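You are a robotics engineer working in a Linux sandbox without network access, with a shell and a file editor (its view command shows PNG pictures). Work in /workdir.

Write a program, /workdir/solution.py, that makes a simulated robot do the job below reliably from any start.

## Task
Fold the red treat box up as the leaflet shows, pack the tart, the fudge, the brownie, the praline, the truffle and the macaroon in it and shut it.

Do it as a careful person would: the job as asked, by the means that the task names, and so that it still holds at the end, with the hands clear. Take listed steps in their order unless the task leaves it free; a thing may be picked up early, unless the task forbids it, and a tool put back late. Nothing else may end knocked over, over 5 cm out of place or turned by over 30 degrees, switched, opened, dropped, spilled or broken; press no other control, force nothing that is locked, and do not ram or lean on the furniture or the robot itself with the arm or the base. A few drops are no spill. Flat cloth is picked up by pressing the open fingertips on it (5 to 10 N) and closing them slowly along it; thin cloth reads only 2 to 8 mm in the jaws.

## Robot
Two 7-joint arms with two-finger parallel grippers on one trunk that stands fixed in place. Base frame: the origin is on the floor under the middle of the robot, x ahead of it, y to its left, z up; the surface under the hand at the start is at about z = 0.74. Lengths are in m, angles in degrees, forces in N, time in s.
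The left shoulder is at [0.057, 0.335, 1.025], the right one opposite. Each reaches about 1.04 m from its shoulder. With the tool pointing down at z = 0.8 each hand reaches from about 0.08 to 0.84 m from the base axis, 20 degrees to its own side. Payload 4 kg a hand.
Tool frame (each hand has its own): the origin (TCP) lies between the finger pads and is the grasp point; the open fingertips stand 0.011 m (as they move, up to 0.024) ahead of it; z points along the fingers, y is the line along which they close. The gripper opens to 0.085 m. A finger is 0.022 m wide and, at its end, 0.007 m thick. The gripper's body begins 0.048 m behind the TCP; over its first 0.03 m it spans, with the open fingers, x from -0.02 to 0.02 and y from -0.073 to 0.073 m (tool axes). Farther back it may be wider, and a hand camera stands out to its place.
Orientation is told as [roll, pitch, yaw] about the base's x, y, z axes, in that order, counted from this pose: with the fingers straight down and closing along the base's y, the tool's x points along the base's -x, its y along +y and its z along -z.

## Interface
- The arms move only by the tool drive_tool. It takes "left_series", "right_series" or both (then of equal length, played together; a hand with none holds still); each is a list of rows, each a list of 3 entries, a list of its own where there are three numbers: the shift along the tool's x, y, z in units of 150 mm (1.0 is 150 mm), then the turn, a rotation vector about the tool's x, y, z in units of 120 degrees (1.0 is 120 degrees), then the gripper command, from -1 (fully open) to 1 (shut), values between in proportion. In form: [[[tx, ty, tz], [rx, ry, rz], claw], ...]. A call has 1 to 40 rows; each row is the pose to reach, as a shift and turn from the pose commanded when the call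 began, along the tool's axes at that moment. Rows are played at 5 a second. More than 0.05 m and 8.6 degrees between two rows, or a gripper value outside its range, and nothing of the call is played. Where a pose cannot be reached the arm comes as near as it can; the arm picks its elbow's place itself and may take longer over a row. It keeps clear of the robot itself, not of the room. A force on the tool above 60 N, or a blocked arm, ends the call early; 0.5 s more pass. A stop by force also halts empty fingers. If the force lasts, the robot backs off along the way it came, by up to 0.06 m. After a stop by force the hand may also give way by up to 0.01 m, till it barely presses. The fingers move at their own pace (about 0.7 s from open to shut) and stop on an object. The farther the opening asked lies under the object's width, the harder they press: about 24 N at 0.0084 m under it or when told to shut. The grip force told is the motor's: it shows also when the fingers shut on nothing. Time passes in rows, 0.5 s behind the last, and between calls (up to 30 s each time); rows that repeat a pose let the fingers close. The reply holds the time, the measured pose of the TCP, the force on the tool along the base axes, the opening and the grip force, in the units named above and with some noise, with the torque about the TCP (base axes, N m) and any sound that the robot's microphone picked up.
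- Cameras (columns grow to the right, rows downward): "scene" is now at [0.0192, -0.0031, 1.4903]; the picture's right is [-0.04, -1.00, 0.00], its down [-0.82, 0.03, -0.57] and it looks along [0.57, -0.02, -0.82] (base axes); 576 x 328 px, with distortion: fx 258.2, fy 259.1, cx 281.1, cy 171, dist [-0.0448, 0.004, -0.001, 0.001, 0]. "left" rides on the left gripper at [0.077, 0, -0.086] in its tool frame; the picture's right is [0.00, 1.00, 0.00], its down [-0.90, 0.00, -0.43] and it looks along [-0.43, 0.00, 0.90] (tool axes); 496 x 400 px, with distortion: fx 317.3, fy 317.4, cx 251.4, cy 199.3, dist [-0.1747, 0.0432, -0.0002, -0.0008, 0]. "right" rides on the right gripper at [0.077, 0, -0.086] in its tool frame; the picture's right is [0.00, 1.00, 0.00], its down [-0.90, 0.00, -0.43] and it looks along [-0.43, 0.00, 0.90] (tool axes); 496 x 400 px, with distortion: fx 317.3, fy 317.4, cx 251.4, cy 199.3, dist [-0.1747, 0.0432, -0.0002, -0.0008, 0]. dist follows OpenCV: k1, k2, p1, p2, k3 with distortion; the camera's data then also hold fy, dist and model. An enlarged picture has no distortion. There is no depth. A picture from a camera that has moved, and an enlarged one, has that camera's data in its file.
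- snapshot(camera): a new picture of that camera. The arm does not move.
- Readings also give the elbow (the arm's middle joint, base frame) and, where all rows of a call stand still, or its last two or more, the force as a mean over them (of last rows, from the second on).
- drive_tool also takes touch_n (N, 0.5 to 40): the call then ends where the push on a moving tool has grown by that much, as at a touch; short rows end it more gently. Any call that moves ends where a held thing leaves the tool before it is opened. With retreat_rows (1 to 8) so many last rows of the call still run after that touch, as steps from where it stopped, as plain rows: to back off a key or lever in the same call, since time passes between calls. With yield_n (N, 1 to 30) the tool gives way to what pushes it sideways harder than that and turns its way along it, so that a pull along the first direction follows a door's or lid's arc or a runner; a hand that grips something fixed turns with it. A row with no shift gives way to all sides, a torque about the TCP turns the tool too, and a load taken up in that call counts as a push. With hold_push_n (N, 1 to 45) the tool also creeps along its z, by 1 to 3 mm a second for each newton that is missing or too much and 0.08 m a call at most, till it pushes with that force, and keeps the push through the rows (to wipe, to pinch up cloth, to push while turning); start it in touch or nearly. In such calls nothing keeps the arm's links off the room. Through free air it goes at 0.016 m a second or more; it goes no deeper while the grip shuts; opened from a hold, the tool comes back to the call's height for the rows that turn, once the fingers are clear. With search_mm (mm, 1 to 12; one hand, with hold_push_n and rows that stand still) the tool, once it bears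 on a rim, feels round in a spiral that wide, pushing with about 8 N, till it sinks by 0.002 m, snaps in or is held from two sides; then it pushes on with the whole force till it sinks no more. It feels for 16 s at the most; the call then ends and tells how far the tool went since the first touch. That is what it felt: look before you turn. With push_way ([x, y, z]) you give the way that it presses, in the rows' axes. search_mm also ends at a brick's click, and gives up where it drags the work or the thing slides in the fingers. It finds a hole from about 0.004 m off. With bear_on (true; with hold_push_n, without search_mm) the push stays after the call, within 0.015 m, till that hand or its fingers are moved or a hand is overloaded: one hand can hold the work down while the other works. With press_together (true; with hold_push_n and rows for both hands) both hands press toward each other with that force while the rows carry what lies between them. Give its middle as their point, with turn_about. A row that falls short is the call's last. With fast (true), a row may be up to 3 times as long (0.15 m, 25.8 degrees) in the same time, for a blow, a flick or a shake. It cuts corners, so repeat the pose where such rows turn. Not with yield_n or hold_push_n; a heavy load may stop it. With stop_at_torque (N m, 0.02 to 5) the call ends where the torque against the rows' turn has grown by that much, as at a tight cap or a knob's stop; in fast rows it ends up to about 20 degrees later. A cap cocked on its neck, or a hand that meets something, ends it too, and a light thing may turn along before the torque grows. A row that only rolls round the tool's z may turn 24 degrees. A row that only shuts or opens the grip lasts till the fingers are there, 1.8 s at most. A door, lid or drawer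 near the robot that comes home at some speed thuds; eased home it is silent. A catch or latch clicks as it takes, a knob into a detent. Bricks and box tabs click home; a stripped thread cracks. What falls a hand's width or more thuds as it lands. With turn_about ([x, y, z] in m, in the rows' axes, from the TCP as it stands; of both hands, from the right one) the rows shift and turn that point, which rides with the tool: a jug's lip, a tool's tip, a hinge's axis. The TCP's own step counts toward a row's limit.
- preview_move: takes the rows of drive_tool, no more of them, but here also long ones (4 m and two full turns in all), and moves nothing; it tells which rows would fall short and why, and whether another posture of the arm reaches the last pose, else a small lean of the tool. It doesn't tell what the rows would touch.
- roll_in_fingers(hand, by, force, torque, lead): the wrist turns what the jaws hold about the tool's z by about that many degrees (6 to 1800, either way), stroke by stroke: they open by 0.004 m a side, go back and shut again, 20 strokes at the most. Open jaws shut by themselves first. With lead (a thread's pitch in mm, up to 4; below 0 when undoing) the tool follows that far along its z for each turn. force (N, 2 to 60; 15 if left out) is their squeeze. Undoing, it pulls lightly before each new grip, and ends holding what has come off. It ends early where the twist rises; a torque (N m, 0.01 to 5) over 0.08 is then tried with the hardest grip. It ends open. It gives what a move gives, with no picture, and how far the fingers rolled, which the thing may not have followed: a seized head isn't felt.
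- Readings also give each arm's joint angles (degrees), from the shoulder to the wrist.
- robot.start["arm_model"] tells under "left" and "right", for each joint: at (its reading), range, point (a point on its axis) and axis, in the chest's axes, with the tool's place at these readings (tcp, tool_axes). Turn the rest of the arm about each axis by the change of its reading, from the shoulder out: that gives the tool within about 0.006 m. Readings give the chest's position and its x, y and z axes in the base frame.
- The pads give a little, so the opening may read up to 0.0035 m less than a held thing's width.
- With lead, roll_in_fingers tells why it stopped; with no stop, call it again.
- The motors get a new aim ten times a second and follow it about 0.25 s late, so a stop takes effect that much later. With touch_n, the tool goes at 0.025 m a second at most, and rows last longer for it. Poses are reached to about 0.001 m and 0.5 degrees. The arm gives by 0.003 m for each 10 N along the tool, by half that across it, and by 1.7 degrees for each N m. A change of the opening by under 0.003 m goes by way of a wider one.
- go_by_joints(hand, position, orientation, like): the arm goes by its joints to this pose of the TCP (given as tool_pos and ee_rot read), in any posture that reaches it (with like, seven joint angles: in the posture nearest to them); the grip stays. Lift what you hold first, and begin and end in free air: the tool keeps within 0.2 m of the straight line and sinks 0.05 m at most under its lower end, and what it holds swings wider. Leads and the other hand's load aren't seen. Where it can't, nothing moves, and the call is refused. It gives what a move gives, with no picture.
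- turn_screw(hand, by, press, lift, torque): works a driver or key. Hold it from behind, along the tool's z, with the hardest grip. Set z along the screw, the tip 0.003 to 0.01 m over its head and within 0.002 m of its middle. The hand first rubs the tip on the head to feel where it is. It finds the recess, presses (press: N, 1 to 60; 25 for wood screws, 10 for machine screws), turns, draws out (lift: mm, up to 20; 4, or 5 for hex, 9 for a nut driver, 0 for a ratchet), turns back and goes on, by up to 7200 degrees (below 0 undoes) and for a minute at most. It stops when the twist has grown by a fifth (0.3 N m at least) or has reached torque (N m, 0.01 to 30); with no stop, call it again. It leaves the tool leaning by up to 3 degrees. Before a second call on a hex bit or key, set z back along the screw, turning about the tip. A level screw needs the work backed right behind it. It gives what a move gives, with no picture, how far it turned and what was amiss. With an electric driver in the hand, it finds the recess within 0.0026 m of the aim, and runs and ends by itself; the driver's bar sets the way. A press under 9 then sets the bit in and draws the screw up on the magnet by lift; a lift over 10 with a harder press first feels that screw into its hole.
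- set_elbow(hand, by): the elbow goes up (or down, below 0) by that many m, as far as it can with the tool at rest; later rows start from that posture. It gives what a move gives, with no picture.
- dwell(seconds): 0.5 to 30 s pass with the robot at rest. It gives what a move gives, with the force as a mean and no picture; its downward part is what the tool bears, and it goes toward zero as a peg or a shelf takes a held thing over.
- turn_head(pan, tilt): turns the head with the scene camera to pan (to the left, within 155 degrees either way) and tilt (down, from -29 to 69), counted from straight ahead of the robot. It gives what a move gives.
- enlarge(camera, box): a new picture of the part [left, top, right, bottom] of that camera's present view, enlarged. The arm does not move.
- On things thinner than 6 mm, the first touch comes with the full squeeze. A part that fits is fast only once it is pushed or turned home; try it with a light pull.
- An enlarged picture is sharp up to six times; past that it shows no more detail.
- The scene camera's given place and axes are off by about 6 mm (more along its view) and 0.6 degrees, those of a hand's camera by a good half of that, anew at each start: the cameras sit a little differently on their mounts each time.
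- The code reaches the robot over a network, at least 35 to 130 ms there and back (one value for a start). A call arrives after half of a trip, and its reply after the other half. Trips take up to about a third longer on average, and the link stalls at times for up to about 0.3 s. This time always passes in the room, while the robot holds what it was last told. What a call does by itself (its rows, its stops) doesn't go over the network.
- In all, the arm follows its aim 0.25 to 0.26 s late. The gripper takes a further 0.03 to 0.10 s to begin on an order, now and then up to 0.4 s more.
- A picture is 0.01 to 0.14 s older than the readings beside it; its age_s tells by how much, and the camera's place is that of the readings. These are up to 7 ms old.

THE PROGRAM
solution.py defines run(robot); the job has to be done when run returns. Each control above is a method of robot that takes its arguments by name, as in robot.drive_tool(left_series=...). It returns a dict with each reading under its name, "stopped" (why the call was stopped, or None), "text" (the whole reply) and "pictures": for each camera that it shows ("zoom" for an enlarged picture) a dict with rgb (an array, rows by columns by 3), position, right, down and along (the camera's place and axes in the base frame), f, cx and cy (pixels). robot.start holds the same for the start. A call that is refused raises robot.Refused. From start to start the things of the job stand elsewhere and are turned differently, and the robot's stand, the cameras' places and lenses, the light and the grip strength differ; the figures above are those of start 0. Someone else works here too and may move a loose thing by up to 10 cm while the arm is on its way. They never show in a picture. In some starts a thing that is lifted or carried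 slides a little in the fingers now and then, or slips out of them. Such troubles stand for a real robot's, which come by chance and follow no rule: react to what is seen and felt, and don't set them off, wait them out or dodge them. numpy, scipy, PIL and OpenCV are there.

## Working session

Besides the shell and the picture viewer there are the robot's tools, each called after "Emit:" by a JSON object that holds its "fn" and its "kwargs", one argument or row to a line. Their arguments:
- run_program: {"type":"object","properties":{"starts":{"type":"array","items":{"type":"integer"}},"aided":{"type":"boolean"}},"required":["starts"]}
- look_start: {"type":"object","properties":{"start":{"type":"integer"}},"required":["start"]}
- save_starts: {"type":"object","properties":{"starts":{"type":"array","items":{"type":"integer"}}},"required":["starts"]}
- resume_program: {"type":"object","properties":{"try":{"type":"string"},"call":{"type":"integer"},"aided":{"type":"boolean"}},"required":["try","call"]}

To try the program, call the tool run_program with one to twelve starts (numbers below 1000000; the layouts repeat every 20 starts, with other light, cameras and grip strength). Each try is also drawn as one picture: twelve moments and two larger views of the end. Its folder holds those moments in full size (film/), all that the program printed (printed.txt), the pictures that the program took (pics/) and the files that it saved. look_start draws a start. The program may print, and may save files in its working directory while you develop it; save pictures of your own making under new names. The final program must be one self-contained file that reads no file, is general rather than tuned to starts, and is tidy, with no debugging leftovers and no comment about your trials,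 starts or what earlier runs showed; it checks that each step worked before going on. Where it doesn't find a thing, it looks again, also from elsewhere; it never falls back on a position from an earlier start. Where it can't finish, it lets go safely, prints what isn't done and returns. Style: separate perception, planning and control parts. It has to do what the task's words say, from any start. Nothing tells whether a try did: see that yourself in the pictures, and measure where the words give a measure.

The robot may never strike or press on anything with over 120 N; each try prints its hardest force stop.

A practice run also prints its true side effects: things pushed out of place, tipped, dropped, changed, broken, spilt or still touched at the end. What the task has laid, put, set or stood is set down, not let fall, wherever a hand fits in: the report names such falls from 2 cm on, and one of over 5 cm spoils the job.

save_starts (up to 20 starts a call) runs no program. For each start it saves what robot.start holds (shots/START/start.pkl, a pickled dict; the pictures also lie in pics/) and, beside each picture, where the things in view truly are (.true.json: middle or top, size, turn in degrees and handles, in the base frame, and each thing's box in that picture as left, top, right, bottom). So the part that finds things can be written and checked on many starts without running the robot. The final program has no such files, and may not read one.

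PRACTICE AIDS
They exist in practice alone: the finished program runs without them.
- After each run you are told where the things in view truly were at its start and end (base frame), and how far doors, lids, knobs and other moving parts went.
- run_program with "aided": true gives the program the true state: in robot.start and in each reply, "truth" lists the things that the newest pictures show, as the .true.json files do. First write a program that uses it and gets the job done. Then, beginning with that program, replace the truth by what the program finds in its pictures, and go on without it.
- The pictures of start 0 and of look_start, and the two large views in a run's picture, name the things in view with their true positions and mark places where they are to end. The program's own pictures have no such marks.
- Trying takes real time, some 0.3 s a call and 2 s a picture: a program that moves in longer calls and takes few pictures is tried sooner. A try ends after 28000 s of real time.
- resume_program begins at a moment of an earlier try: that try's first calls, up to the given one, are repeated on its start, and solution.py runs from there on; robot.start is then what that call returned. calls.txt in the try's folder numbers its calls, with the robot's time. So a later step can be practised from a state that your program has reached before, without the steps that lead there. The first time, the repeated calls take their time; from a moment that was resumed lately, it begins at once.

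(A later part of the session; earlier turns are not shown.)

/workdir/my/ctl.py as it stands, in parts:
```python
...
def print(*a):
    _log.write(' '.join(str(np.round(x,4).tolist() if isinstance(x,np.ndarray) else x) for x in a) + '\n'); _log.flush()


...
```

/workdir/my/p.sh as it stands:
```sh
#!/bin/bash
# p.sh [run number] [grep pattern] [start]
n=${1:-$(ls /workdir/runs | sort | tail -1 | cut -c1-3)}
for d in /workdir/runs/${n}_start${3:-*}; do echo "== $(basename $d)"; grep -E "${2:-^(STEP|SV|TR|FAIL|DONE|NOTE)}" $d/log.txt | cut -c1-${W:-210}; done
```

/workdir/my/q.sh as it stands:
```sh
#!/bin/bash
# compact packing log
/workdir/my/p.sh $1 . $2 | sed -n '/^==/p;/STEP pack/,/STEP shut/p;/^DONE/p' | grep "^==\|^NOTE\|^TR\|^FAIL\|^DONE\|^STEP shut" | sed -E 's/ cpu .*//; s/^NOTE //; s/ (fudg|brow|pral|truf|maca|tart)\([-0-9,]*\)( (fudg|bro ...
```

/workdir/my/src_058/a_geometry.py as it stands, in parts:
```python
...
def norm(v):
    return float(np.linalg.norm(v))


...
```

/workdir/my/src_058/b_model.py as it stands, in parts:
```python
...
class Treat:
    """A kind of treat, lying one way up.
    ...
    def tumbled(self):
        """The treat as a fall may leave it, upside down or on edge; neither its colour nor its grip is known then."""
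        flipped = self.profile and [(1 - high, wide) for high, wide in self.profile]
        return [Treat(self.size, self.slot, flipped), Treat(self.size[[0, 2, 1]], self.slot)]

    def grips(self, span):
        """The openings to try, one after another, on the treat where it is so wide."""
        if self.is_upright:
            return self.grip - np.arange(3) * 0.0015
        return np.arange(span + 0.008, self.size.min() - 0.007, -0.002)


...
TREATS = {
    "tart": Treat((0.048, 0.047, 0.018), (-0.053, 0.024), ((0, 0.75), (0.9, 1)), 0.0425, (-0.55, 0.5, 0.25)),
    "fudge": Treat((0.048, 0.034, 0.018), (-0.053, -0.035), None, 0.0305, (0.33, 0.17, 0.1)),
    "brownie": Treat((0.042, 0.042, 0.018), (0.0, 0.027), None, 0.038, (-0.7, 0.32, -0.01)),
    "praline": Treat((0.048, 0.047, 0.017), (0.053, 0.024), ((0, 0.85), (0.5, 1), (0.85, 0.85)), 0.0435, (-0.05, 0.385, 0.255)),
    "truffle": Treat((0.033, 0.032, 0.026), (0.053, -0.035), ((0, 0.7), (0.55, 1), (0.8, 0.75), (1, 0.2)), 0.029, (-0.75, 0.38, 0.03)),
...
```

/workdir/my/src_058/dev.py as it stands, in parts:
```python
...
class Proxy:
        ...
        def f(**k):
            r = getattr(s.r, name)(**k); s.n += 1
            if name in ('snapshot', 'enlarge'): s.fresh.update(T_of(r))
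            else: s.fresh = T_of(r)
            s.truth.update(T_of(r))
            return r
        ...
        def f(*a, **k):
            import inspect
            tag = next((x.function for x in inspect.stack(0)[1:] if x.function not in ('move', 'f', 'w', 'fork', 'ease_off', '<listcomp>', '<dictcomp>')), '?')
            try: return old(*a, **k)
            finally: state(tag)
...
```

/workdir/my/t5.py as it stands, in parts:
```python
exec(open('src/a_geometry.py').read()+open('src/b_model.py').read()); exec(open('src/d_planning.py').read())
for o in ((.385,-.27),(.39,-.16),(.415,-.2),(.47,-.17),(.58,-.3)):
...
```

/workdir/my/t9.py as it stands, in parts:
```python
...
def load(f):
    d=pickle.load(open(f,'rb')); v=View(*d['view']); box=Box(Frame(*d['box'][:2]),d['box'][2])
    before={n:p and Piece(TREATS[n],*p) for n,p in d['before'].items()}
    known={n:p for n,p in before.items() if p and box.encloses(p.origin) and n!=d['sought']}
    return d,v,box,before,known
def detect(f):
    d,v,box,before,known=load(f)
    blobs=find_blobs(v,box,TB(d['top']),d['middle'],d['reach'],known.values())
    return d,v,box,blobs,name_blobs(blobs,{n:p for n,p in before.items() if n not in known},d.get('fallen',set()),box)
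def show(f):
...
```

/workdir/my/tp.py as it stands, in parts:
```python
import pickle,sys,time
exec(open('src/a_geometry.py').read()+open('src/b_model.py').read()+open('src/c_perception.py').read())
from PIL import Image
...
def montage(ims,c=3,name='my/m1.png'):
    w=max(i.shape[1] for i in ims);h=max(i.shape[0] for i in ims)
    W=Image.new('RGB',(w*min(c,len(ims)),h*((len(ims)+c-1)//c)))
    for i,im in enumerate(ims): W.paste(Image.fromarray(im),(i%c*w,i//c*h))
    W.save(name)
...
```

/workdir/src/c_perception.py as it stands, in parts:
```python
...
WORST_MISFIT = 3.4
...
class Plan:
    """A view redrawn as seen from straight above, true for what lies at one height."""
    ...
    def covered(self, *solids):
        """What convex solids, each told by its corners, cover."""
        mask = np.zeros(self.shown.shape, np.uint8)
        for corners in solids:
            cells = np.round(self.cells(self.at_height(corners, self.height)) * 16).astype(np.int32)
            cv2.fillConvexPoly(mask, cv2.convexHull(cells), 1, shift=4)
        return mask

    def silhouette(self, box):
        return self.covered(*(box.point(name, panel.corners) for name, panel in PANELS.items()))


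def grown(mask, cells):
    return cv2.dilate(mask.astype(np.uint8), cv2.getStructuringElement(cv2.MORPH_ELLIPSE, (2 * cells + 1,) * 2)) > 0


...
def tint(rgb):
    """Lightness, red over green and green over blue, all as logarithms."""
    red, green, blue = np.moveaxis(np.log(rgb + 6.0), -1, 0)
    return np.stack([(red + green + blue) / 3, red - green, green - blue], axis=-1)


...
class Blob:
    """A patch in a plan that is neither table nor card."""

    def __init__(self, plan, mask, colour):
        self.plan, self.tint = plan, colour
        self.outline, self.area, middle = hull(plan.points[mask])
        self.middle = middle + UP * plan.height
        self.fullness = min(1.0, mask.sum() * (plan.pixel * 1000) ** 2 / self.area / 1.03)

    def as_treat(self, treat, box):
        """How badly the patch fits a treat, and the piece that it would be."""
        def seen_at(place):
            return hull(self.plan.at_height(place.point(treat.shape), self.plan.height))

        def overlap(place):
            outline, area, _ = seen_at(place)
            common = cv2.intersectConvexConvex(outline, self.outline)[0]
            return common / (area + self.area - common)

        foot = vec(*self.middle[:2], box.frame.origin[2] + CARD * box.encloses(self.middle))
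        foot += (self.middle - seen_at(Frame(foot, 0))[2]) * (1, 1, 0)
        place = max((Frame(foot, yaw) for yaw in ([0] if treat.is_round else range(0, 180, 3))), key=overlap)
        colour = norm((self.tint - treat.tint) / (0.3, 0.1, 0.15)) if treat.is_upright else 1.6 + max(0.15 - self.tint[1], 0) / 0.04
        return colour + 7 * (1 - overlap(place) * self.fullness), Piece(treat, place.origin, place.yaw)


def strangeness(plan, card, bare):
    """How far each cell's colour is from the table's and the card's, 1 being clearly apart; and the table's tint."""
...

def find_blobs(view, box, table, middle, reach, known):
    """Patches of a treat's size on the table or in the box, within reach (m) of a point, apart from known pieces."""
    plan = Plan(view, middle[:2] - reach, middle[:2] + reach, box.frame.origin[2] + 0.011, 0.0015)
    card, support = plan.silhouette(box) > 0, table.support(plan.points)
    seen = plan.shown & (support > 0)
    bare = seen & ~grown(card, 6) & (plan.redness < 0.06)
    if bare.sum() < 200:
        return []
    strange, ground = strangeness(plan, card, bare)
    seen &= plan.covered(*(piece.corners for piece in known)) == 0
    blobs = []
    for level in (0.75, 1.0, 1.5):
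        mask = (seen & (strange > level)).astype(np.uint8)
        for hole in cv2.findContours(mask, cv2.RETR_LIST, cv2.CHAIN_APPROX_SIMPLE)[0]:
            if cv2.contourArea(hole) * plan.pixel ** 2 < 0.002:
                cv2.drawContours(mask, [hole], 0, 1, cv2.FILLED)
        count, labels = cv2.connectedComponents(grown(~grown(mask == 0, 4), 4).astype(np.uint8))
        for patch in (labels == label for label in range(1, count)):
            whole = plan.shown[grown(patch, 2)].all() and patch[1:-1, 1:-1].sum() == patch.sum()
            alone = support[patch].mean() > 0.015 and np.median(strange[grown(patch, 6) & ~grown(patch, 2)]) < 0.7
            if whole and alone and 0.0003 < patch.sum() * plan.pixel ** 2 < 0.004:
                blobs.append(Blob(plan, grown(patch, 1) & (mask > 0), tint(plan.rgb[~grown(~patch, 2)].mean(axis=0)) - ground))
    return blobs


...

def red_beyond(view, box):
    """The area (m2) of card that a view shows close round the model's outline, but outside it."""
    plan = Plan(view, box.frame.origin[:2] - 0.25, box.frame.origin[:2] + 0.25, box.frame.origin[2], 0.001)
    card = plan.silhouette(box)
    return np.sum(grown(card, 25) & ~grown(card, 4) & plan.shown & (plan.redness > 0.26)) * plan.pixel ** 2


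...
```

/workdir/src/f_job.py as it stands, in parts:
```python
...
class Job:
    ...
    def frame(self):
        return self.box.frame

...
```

View /workdir/my/m1.png

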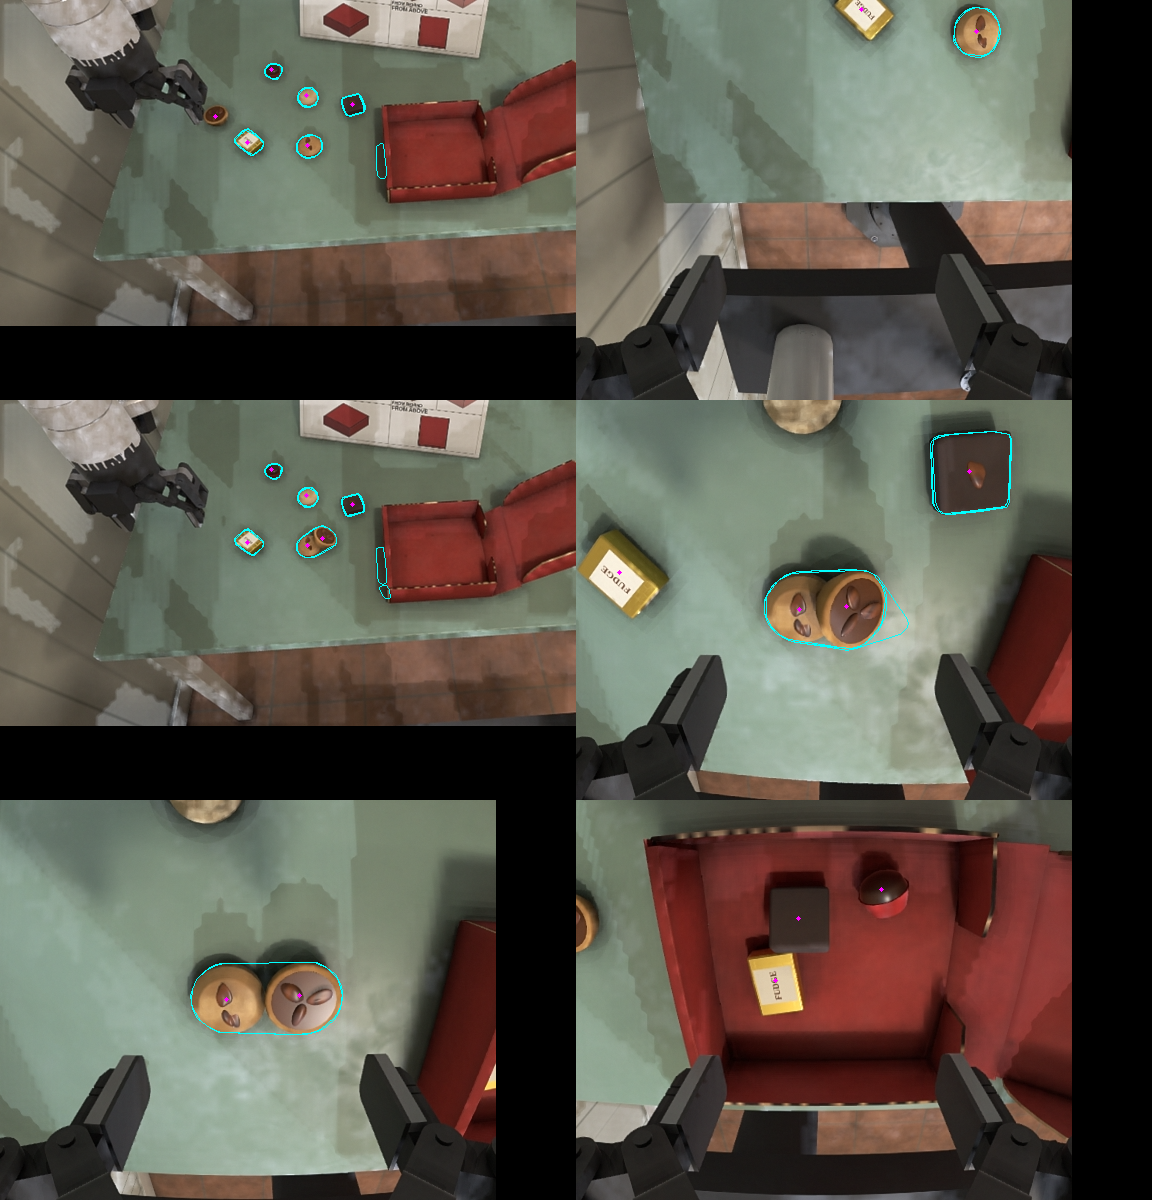

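```bash
cd /workdir; cat > my/t23.py <<'E'
import sys; A=sys.argv[1:]; sys.argv=['x']
exec(open('my/t9.py').read())
import glob,multiprocessing as mp
def one(f):
    t=time.process_time(); d,v,box,blobs,got=detect(f); T=d['truth']; out=[]
    for n,p in got.items():
        if n in T: out.append((f[5:],n,'' if p.treat.is_upright else '^' if p.treat.height==TREATS[n].height else '|',norm((p.origin-T[n]['centre'])[:2])*1000,T[n].get('tilt',0)))
    return f[5:],d['sought'],d['sought'] in got,out,time.process_time()-t
fs=[]
for a in A[1:]:
    for r in sorted(glob.glob(f'runs/{a}')): fs+=sorted(glob.glob(r+'/tr*.pkl'),key=lambda f:int(f.split('/tr')[1][:-4]))[:130]
import __main__; one.__module__='__main__'; __main__.one=one
with mp.Pool(2) as p: r=p.map(one,fs)
pickle.dump(r,open(f'my/reg_{A[0]}.pkl','wb'))
al=sum((x[3] for x in r),[]); print(len(r),'sought found',sum(x[2] for x in r),'named',len(al),'bad',sum(x[3]>12 for x in al),'cpu max %.1f'%max(x[4] for x in r))
for x in [x for x in al if x[3]>12][:45]: print('  %s %s%s err %.0f tilt %.0f'%x)
E
OMP_NUM_THREADS=1 python3 my/t23.py old '058_*' '055_start2[0279]'; V=1 python3 my/t9.py 058_start30 40 | cut -c1-150
```

```text
443 sought found 221 named 491 bad 43 cpu max 0.3
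  058_start23/tr35.pkl macaroon err 244 tilt 0
  058_start23/tr36.pkl fudge err 241 tilt 0
  058_start23/tr38.pkl fudge err 244 tilt 0
  058_start23/tr40.pkl fudge err 244 tilt 0
  058_start23/tr42.pkl fudge err 246 tilt 0
  058_start23/tr44.pkl fudge err 246 tilt 0
  058_start23/tr46.pkl fudge err 251 tilt 0
  058_start23/tr48.pkl fudge err 250 tilt 0
  058_start23/tr50.pkl fudge err 252 tilt 0
  058_start23/tr58.pkl fudge err 247 tilt 0
  058_start23/tr60.pkl fudge err 249 tilt 0
  058_start23/tr66.pkl fudge err 248 tilt 0
  058_start23/tr74.pkl fudge err 248 tilt 0
  058_start23/tr75.pkl fudge err 248 tilt 0
  058_start23/tr78.pkl fudge err 248 tilt 0
  058_start23/tr79.pkl fudge err 250 tilt 0
  058_start23/tr82.pkl fudge err 248 tilt 0
  058_start23/tr83.pkl fudge^ err 255 tilt 0
  058_start23/tr86.pkl fudge err 248 tilt 0
  058_start23/tr90.pkl fudge err 248 tilt 0
  058_start23/tr99.pkl macaroon err 250 tilt 0
  058_start23/tr101.pkl fudge^ err 250 tilt 0
  058_start23/tr103.pkl fudge^ err 50 tilt 0
  058_start30/tr40.pkl tart| err 133 tilt 34
  058_start30/tr40.pkl praline err 18 tilt 0
  058_start30/tr44.pkl praline err 18 tilt 0
  058_start30/tr52.pkl praline err 18 tilt 0
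  058_start30/tr55.pkl tart err 14 tilt 34
  058_start30/tr57.pkl tart| err 14 tilt 35
  058_start30/tr59.pkl tart| err 15 tilt 34
  058_start30/tr61.pkl tart| err 16 tilt 35
  058_start30/tr63.pkl tart| err 16 tilt 35
  058_start30/tr65.pkl tart| err 16 tilt 35
  058_start30/tr72.pkl brownie err 34 tilt 0
  058_start30/tr74.pkl brownie err 34 tilt 0
  058_start30/tr89.pkl tart err 17 tilt 0
  058_start30/tr92.pkl tart| err 116 tilt 0
  058_start30/tr96.pkl tart| err 124 tilt 0
  058_start30/tr104.pkl tart| err 109 tilt 0
  058_start30/tr116.pkl tart| err 123 tilt 0
  058_start30/tr121.pkl tart| err 116 tilt 0
  058_start30/tr133.pkl tart| err 109 tilt 0
  058_start30/tr152.pkl tart| err 120 tilt 0
tr40.pkl [ 0.395 -0.009] [-0.68  0.23  0.09] tart 8.4 fudg 9.1 brow 6.9 pral 8.3 truf 5.4 maca 8.2
tr40.pkl [ 0.452 -0.005] [-0.75  0.15  0.05] tart 8.4 fudg 7.7 brow 6.1 pral 8.2 truf 6.9 maca 7.9
tr40.pkl [0.522 0.252] [0.32 0.2  0.13] tart 6.1 fudg 0.7 brow 5.0 pral 4.5 truf 8.2 maca 3.0
tr40.pkl [0.601 0.047] [-0.79  0.33  0.02] tart 3.6 fudg 5.4 brow 1.1 pral 4.4 truf 4.5 maca 5.4
tr40.pkl [0.627 0.141] [0.23 0.26 0.16] tart 4.1 fudg 2.9 brow 5.0 pral 2.1 truf 6.9 maca 0.9
tr40.pkl [0.707 0.219] [-0.84  0.47  0.06] tart 3.7 fudg 7.8 brow 4.7 pral 4.8 truf 2.9 maca 5.3
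tr40.pkl [0.513 0.119] [-0.22  0.43  0.27] tart 5.2 fudg 6.5 brow 5.7 pral 4.8 truf 8.0 maca 6.8
tr40.pkl [0.522 0.252] [0.35 0.2  0.13] tart 6.1 fudg 0.9 brow 5.1 pral 4.4 truf 8.1 maca 2.9
tr40.pkl [0.601 0.047] [-0.79  0.34  0.02] tart 3.3 fudg 5.5 brow 1.5 pral 4.0 truf 4.2 maca 5.0
tr40.pkl [0.627 0.141] [0.25 0.27 0.16] tart 4.5 fudg 3.1 brow 5.4 pral 2.2 truf 6.6 maca 0.5
tr40.pkl [0.707 0.219] [-0.86  0.49  0.06] tart 4.1 fudg 8.2 brow 5.2 pral 5.4 truf 2.7 maca 6.0
tr40.pkl [0.513 0.119] [-0.22  0.44  0.28] tart 5.0 fudg 6.3 brow 5.5 pral 4.6 truf 7.9 maca 6.7
tr40.pkl [0.521 0.251] [0.38 0.19 0.11] tart 6.3 fudg 1.6 brow 5.7 pral 4.6 truf 7.7 maca 2.9
tr40.pkl [0.601 0.047] [-0.78  0.35  0.03] tart 3.3 fudg 5.9 brow 2.2 pral 3.9 truf 3.6 maca 4.4
tr40.pkl [0.627 0.141] [0.28 0.27 0.16] tart 5.5 fudg 3.7 brow 6.3 pral 3.2 truf 6.0 maca 1.2
tr40.pkl [0.707 0.219] [-0.9   0.52  0.07] tart 4.7 fudg 8.8 brow 5.9 pral 6.2 truf 2.1 maca 6.9
/tr40.pkl tart maca[-4. -3.] fudg[ 1. -2.]1 brow[ 0. -1.]-2 truf[-3. -3.] tart[ -72. -112.] pral[  8. -16.]
```

```bash
cd /workdir; my/q.sh 058 23 | head -40;  V=1 python3 my/t9.py 058_start23 35 36 40 83 | cut -c1-150 | awk 'NR<14 || /^\//'
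```

```text
== 058_start23
TR28 #249 scene tart=True err ... true(-30,436,9) tilt 0
TR30 #252 left tart=True err ... true(-30,436,9) tilt 0
pick tart left cost 0 span 47 pitch 0 yaw 0 gap 53 at (508,319) slot (-53,24,0)
TR32 #261 left tart=True err tart(-2,-1) true(-52,23,12) tilt 0
TR34 #264 left fudge=True err ... true(-100,300,9) tilt 0
pick fudge left cost 4 span 34 pitch 0 yaw 72 gap 60 at (435,185) slot (-49,-35,0)
drop fudge at -53,-11,76 tilt 45
TR35 #272 left fudge=False err maca(-94,-225) true(-58,-21,12) tilt 0
TR36 #276 scene fudge=True err ... true(-58,-21,12) tilt 0
TR38 #279 left fudge=True err ... true(-58,-21,12) tilt 0
pick fudge left cost 11 span 34 pitch 0 yaw -3 gap 30 at (568,85) slot (-9,-35,0)
TR40 #287 left fudge=True err ... true(-58,-21,12) tilt 0
pick fudge left cost 12 span 34 pitch 0 yaw 72 gap 41 at (570,84) slot (-9,-35,0)
TR42 #295 left fudge=True err fudg(98,226,-15) true(-58,-21,12) tilt 0
pick fudge left cost 11 span 34 pitch 0 yaw -3 gap 30 at (571,86) slot (-9,-35,0)
TR44 #303 left fudge=True err ... true(-58,-21,12) tilt 0
pick fudge left cost 12 span 34 pitch 0 yaw 69 gap 45 at (572,85) slot (-9,-35,0)
TR46 #311 left fudge=True err fudg(101,230,-12) true(-58,-21,12) tilt 0
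pick fudge left cost 11 span 34 pitch 0 yaw 0 gap 28 at (574,90) slot (-9,-35,0)
TR48 #319 left fudge=True err ... true(-58,-21,12) tilt 0
pick fudge left cost 12 span 34 pitch 0 yaw 72 gap 46 at (573,90) slot (-9,-35,0)
TR50 #327 left fudge=True err fudg(101,231,-9) true(-58,-21,12) tilt 0
pick fudge left cost 11 span 34 pitch 0 yaw 3 gap 28 at (574,91) slot (-9,-35,0)
TR52 #335 left brownie=True err brow(-0,-0,-1) true(-113,438,9) tilt 0
pick brownie left cost 0 span 42 pitch 0 yaw 39 gap 154 at (426,323) slot (0,27,0)
TR54 #344 left brownie=True err brow(-5,0,2) true(-1,28,12) tilt 0
TR56 #347 left praline=True err pral(-2,-1) true(89,304,8) tilt 0
pick praline left cost 0 span 47 pitch 0 yaw 0 gap 21 at (621,182) slot (53,24,0)
drop praline at 62,94,76 tilt 47
TR57 #355 left praline=False err  true(71,157,8) tilt 180
TR58 #359 scene praline=True err ... true(71,157,8) tilt 180
TR60 #362 left praline=True err ... true(71,158,8) tilt 180
pick praline left cost 1 span 48 pitch 0 yaw -50 gap 11 at (597,40) slot (53,24,0)
TR62 #371 left praline=True err pral(-3,1) true(58,24,11) tilt 180
TR64 #374 left truffle=True err truf(0,0) true(-64,162,13) tilt 0
pick truffle left cost 1 span 32 pitch 5 yaw 0 gap 14 at (466,46) slot (53,-35,0)
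drop truffle at -17,83,77 tilt 43
TR65 #382 left truffle=False err  true(-28,69,19) tilt 107
  (29 False)
tr35.pkl [ 0.384 -0.107] [ 0.48  0.05 -0.06] tart 10.3 fudg 6.3 brow 9.6 pral 8.5 truf 9.3 maca 7.0
tr35.pkl [ 0.463 -0.138] [0.29 0.3  0.17] tart 5.6 fudg 2.0 brow 4.9 pral 3.8 truf 7.9 maca 2.7
tr35.pkl [ 0.385 -0.108] [ 0.5   0.03 -0.08] tart 11.8 fudg 7.7 brow 10.8 pral 10.0 truf 9.8 maca 8.3
tr35.pkl [ 0.463 -0.138] [0.32 0.29 0.16] tart 5.6 fudg 2.0 brow 5.0 pral 3.8 truf 7.9 maca 2.5
tr35.pkl [ 0.465 -0.138] [0.46 0.23 0.1 ] tart 5.9 fudg 2.8 brow 6.4 pral 3.8 truf 7.4 maca 1.9
/tr35.pkl fudge maca[-102. -222.]
tr36.pkl [0.424 0.32 ] [-0.88  0.31 -0.03] tart 4.0 fudg 5.8 brow 1.3 pral 4.8 truf 4.9 maca 5.6
tr36.pkl [0.466 0.044] [-0.62  0.33 -0.04] tart 4.7 fudg 6.5 brow 3.4 pral 4.7 truf 2.9 maca 4.3
tr36.pkl [0.565 0.083] [0.17 0.27 0.17] tart 3.8 fudg 3.0 brow 4.7 pral 2.0 truf 6.9 maca 1.2
tr36.pkl [0.616 0.18 ] [0.07 0.37 0.26] tart 3.6 fudg 3.6 brow 4.2 pral 1.9 truf 7.2 maca 3.5
tr36.pkl [0.424 0.32 ] [-0.88  0.32 -0.03] tart 3.9 fudg 5.8 brow 1.6 pral 4.7 truf 4.6 maca 5.3
tr36.pkl [0.465 0.044] [-0.61  0.34 -0.04] tart 5.1 fudg 6.7 brow 3.8 pral 5.1 truf 2.4 maca 4.8
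tr36.pkl [0.565 0.083] [0.2  0.28 0.17] tart 4.1 fudg 3.2 brow 5.1 pral 2.0 truf 6.7 maca 0.7
/tr36.pkl fudge pral[-4. -2.] brow[-1. -3.]2 truf[-2. -2.] fudg[100. 220.]-3
/tr40.pkl fudge pral[-3. -2.] truf[ 1. -0.] fudg[104. 221.]-30
/tr83.pkl truffle fudg[108. 231.]-33
```

View /workdir/my/m1.png

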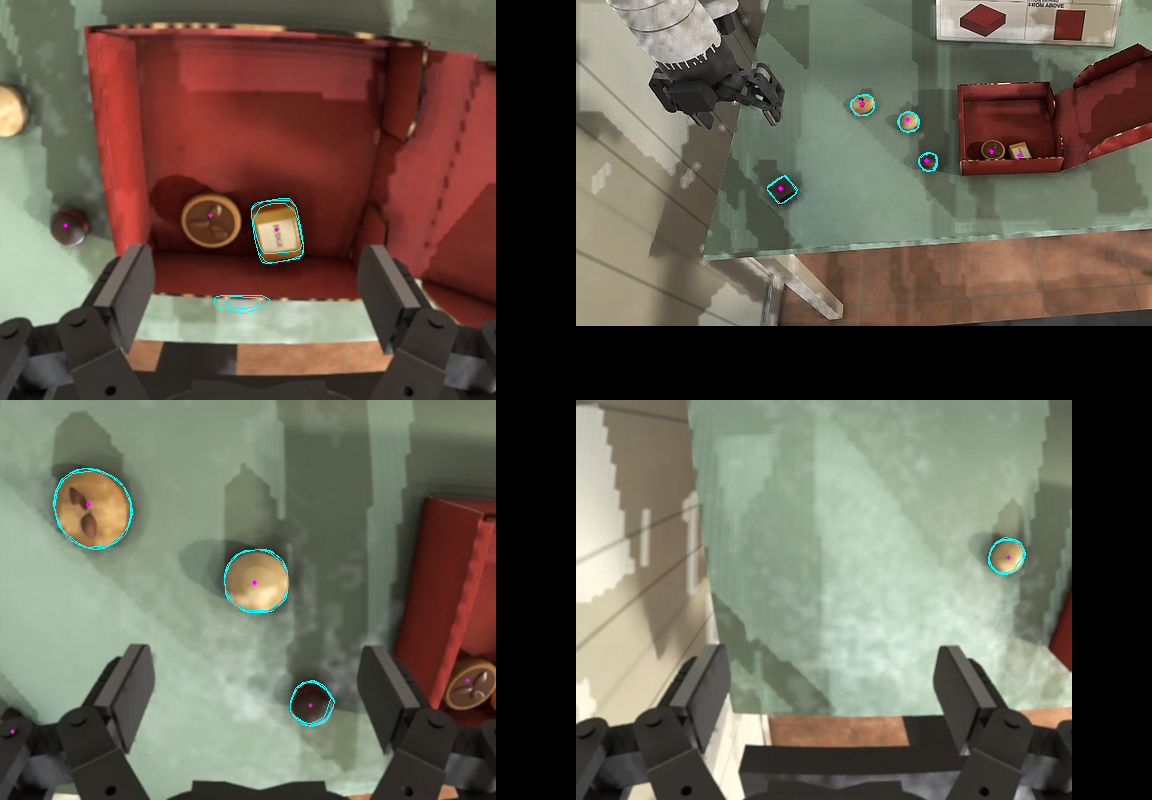

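```bash
cd /workdir; python3 - <<'E'
p='src/c_perception.py'; s=open(p).read()
old=s[s.index("def find_blobs("):s.index("def red_beyond(")]
new='''def ends_of(plan, patch):
    """The two ends of a patch that is long enough for two treats, cut off at several lengths."""
    spots = plan.points[..., :2]
    along = spots @ np.linalg.eigh(np.cov(spots[patch].T))[1][:, 1]
    low, high = along[patch].min(), along[patch].max()
    return [patch & (depth < length) for depth in (along - low, high - along) for length in (0.034, 0.042, 0.049)
            if high - low > max(0.064, length + 0.018)]


def find_blobs(view, box, table, middle, reach, known):
    """Patches of a treat's size on the table or in the box, within reach (m) of a point, apart from known pieces."""
    plan = Plan(view, middle[:2] - reach, middle[:2] + reach, box.frame.origin[2] + 0.011, 0.0015)
    card, support = plan.silhouette(box) > 0, table.support(plan.points)
    seen = plan.shown & (support > 0)
    bare = seen & ~grown(card, 6) & (plan.redness < 0.06)
    if bare.sum() < 200:
        return []
    strange, ground = strangeness(plan, card, bare)
    seen &= plan.covered(*(piece.corners for piece in known)) == 0
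    blobs = []
    for level in (0.75, 1.0, 1.5):
        mask = (seen & (strange > level)).astype(np.uint8)
        for hole in cv2.findContours(mask, cv2.RETR_LIST, cv2.CHAIN_APPROX_SIMPLE)[0]:
            if cv2.contourArea(hole) * plan.pixel ** 2 < 0.002:
                cv2.drawContours(mask, [hole], 0, 1, cv2.FILLED)
        count, labels = cv2.connectedComponents(grown(~grown(mask == 0, 4), 4).astype(np.uint8))
        for patch in (labels == label for label in range(1, count)):
            whole = plan.shown[grown(patch, 2)].all() and patch[1:-1, 1:-1].sum() == patch.sum()
            alone = support[patch].mean() > 0.015 and np.median(strange[grown(patch, 6) & ~grown(patch, 2)]) < 0.7
            if whole and alone and patch.sum() * plan.pixel ** 2 < 0.008:
                blobs += [Blob(plan, grown(part, 1) & (mask > 0), tint(plan.rgb[~grown(~part, 2)].mean(axis=0)) - ground, part is patch)
                          for part in [patch] + ends_of(plan, patch) if 0.0003 < part.sum() * plan.pixel ** 2 < 0.004]
    return blobs


def surprise(last, piece):
    """What it adds to a piece's misfit that the treat was last seen elsewhere, or takes off that it was seen there."""
    return 0.0 if last is None else (-1.5, 0.5, np.inf)[np.searchsorted([0.025, 0.13], norm(last.origin - piece.origin))]


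def name_blobs(blobs, expected, fallen, box):
    """The treats that these patches can be; expected gives each as it was last seen, or None. Fallen ones may lie any way up."""
    fits, found = [], {}
    for name, last in expected.items():
        for treat in [TREATS[name]] + (TREATS[name].tumbled() if name in fallen else []):
            for misfit, piece in (blob.as_treat(treat, box) for blob in blobs):
                fits.append((misfit + surprise(last, piece), name, piece)); piece.misfit = misfit
    for misfit, name, piece in sorted(fits, key=lambda fit: fit[0]):
        if misfit < WORST_MISFIT and name not in found and all(norm(piece.origin - taken.origin) > 0.025 for taken in found.values()):
            found[name] = piece
    return found


'''
s=s.replace(old,new)
s=s.replace('''    """A patch in a plan that is neither table nor card."""

    def __init__(self, plan, mask, colour):
        self.plan, self.tint = plan, colour
''','''    """A patch in a plan that is neither table nor card, or one end of such a patch."""

    def __init__(self, plan, mask, colour, is_whole):
        self.plan, self.tint, self.is_whole = plan, colour, is_whole
''')
s=s.replace("return colour + 7 * (1 - overlap(place) * self.fullness), Piece","return colour + 7 * (1 - overlap(place) * self.fullness) + 0.4 * (not self.is_whole), Piece")
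open(p,'w').write(s)
E
sed -i "s/T\[n\].get('tilt',0)))/T[n].get('tilt',0),p.misfit))/; s/err %.0f tilt %.0f'%x)/err %.0f tilt %.0f misfit %.1f'%x)/; s/for x in \[x for x in al if x\[3\]>12\]\[:45\]/for x in [x for x in al if (x[3]>12 or x[2]) and not ('start23' in x[0] and x[1]=='fudge')][:75]/" my/t23.py; OMP_NUM_THREADS=1 python3 my/t23.py new '058_*' '055_start2[0279]'
```

```text
443 sought found 245 named 557 bad 38 cpu max 0.6
  058_start21/tr34.pkl tart^ err 2 tilt 180 misfit 2.0
  058_start21/tr61.pkl tart^ err 4 tilt 180 misfit 1.9
  058_start23/tr99.pkl macaroon err 250 tilt 0 misfit 1.4
  058_start24/tr51.pkl tart^ err 9 tilt 66 misfit 3.3
  058_start24/tr56.pkl tart^ err 9 tilt 66 misfit 3.3
  058_start24/tr61.pkl tart^ err 9 tilt 66 misfit 3.4
  058_start30/tr72.pkl brownie err 34 tilt 0 misfit 1.2
  058_start30/tr74.pkl brownie err 34 tilt 0 misfit 1.1
  058_start30/tr78.pkl tart^ err 6 tilt 0 misfit 2.8
  058_start30/tr79.pkl tart^ err 5 tilt 0 misfit 2.6
  058_start30/tr80.pkl tart^ err 46 tilt 0 misfit 2.7
  058_start30/tr80.pkl praline err 49 tilt 0 misfit 3.2
  058_start30/tr88.pkl tart^ err 46 tilt 0 misfit 2.6
  058_start30/tr88.pkl praline err 49 tilt 0 misfit 3.2
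  058_start30/tr89.pkl tart^ err 43 tilt 0 misfit 2.8
  058_start30/tr97.pkl tart^ err 7 tilt 0 misfit 2.7
  058_start30/tr116.pkl truffle^ err 2 tilt 71 misfit 3.0
  058_start30/tr118.pkl truffle^ err 5 tilt 71 misfit 2.2
  058_start30/tr130.pkl truffle| err 59 tilt 71 misfit 3.0
  058_start30/tr133.pkl tart| err 109 tilt 0 misfit 3.1
  058_start30/tr133.pkl truffle| err 235 tilt 71 misfit 2.9
  058_start30/tr138.pkl truffle| err 240 tilt 71 misfit 2.8
  058_start30/tr174.pkl truffle| err 53 tilt 71 misfit 3.4
  055_start22/tr38.pkl fudge err 16 tilt 0 misfit 2.5
  055_start22/tr57.pkl fudge err 15 tilt 0 misfit 2.7
  055_start27/tr37.pkl fudge err 16 tilt 0 misfit 3.1
  055_start27/tr40.pkl fudge err 18 tilt 0 misfit 3.4
```

```bash
cd /workdir; python3 - <<'E'
import sys; sys.argv=['x']
exec(open('my/t9.py').read())
montage([show(f'runs/{f}.pkl') for f in ('055_start22/tr38','055_start27/tr37','058_start30/tr130','058_start30/tr133','058_start30/tr138','058_start30/tr80')],2)
E
```

```text
/tr38.pkl fudge fudg[-16.  -3.]10
/tr37.pkl fudge fudg[-16.  -1.]0
tr130.pkl truffle pral[-0. -2.] tart[ 1. -5.] truf[ 50. -30.]
tr133.pkl truffle maca[-4. -3.] pral[-1. -1.] tart[-55. -94.] truf[-15. 234.]
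tr138.pkl truffle maca[1. 2.] pral[2. 1.] truf[-10. 240.]
/tr80.pkl praline maca[-4. -3.] truf[-3. -3.] tart[-2. 46.] pral[  8. -48.]
```

View /workdir/my/m1.png

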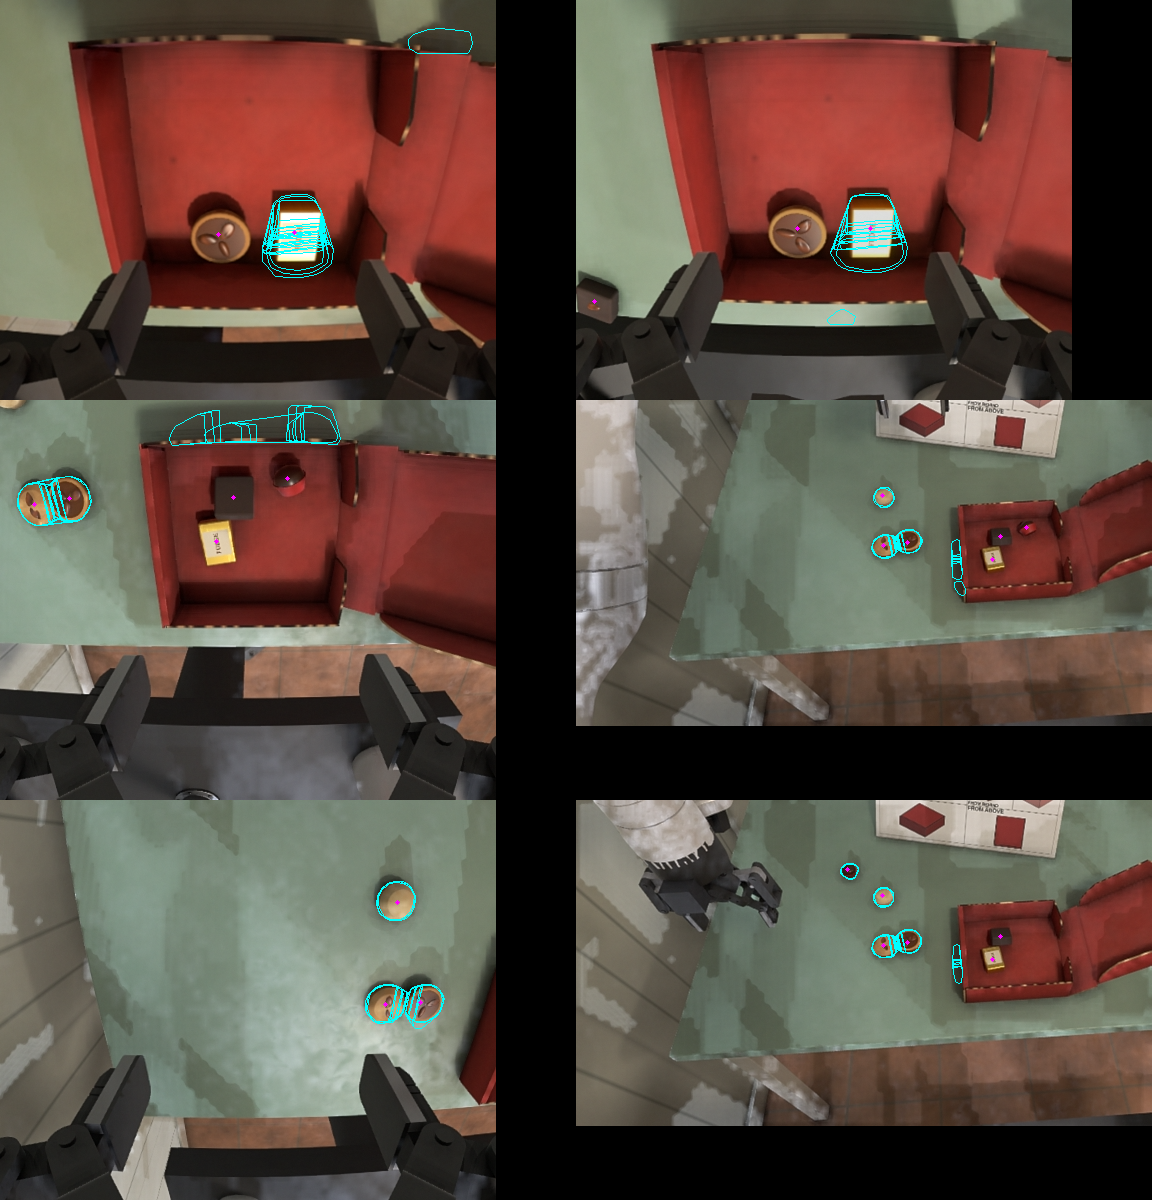

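```bash
cd /workdir; python3 - <<'E'
p='src/c_perception.py'; s=open(p).read()
s=s.replace('''                blobs += [Blob(plan, grown(part, 1) & (mask > 0), tint(plan.rgb[~grown(~part, 2)].mean(axis=0)) - ground, part is patch)
                          for part in [patch] + ends_of(plan, patch) if 0.0003 < part.sum() * plan.pixel ** 2 < 0.004]
''','''                parts = [patch] + ([] if card[grown(patch, 4)].any() else ends_of(plan, patch))
                blobs += [Blob(plan, grown(part, 1) & (mask > 0), tint(plan.rgb[~grown(~part, 2)].mean(axis=0)) - ground, part is patch)
                          for part in parts if 0.0003 < part.sum() * plan.pixel ** 2 < 0.004]
''')
open(p,'w').write(s)
p='src/b_model.py'; s=open(p).read()
s=s.replace('''        flipped = self.profile and [(1 - high, wide) for high, wide in self.profile]
        return [Treat(self.size, self.slot, flipped), Treat(self.size[[0, 2, 1]], self.slot)]
''','''        if self.is_round:
            return [Treat(self.size, self.slot, [(1 - high, wide) for high, wide in self.profile])]
        return [Treat(self.size, self.slot), Treat(self.size[[0, 2, 1]], self.slot)]
''')
s=s.replace('''        if self.is_upright:
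            return self.grip - np.arange(3) * 0.0015''','''        if self.is_upright and span < self.width + 0.004:
            return self.grip - np.arange(3) * 0.0015''')
s=s.replace("return np.arange(span + 0.008, self.size.min() - 0.007, -0.002)","return np.arange(span + 0.008, self.size.min() - 0.007, -0.002)")
open(p,'w').write(s)
E
OMP_NUM_THREADS=1 python3 my/t23.py new '058_*' '055_start2[0279]'; python3 - <<'E'
import pickle
o,n=(pickle.load(open(f'/workdir/my/reg_{k}.pkl','rb')) for k in ('old','new'))
print([(a[0],a[1]) for a,b in zip(o,n) if a[2] and not b[2]])
print([(b[0][4:],b[1]) for b in n if not b[2] and b[0].startswith('055') and b[1]!='truffle'])
E
```

```text
443 sought found 241 named 553 bad 29 cpu max 0.4
  058_start21/tr34.pkl tart^ err 2 tilt 180 misfit 2.0
  058_start21/tr61.pkl tart^ err 4 tilt 180 misfit 1.9
  058_start23/tr99.pkl macaroon err 250 tilt 0 misfit 1.4
  058_start24/tr51.pkl tart^ err 9 tilt 66 misfit 3.3
  058_start24/tr56.pkl tart^ err 9 tilt 66 misfit 3.3
  058_start24/tr61.pkl tart^ err 9 tilt 66 misfit 3.4
  058_start30/tr72.pkl brownie err 34 tilt 0 misfit 1.2
  058_start30/tr74.pkl brownie err 34 tilt 0 misfit 1.1
  058_start30/tr78.pkl tart^ err 6 tilt 0 misfit 2.8
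  058_start30/tr79.pkl tart^ err 5 tilt 0 misfit 2.6
  058_start30/tr80.pkl tart^ err 46 tilt 0 misfit 2.7
  058_start30/tr80.pkl praline err 49 tilt 0 misfit 3.2
  058_start30/tr88.pkl tart^ err 46 tilt 0 misfit 2.6
  058_start30/tr88.pkl praline err 49 tilt 0 misfit 3.2
  058_start30/tr89.pkl tart^ err 43 tilt 0 misfit 2.8
  058_start30/tr97.pkl tart^ err 7 tilt 0 misfit 2.7
  058_start30/tr116.pkl truffle^ err 2 tilt 71 misfit 3.0
  058_start30/tr118.pkl truffle^ err 5 tilt 71 misfit 2.2
  058_start30/tr138.pkl tart^ err 6 tilt 0 misfit 2.6
[]
[('start27/tr40.pkl', 'fudge')]
```

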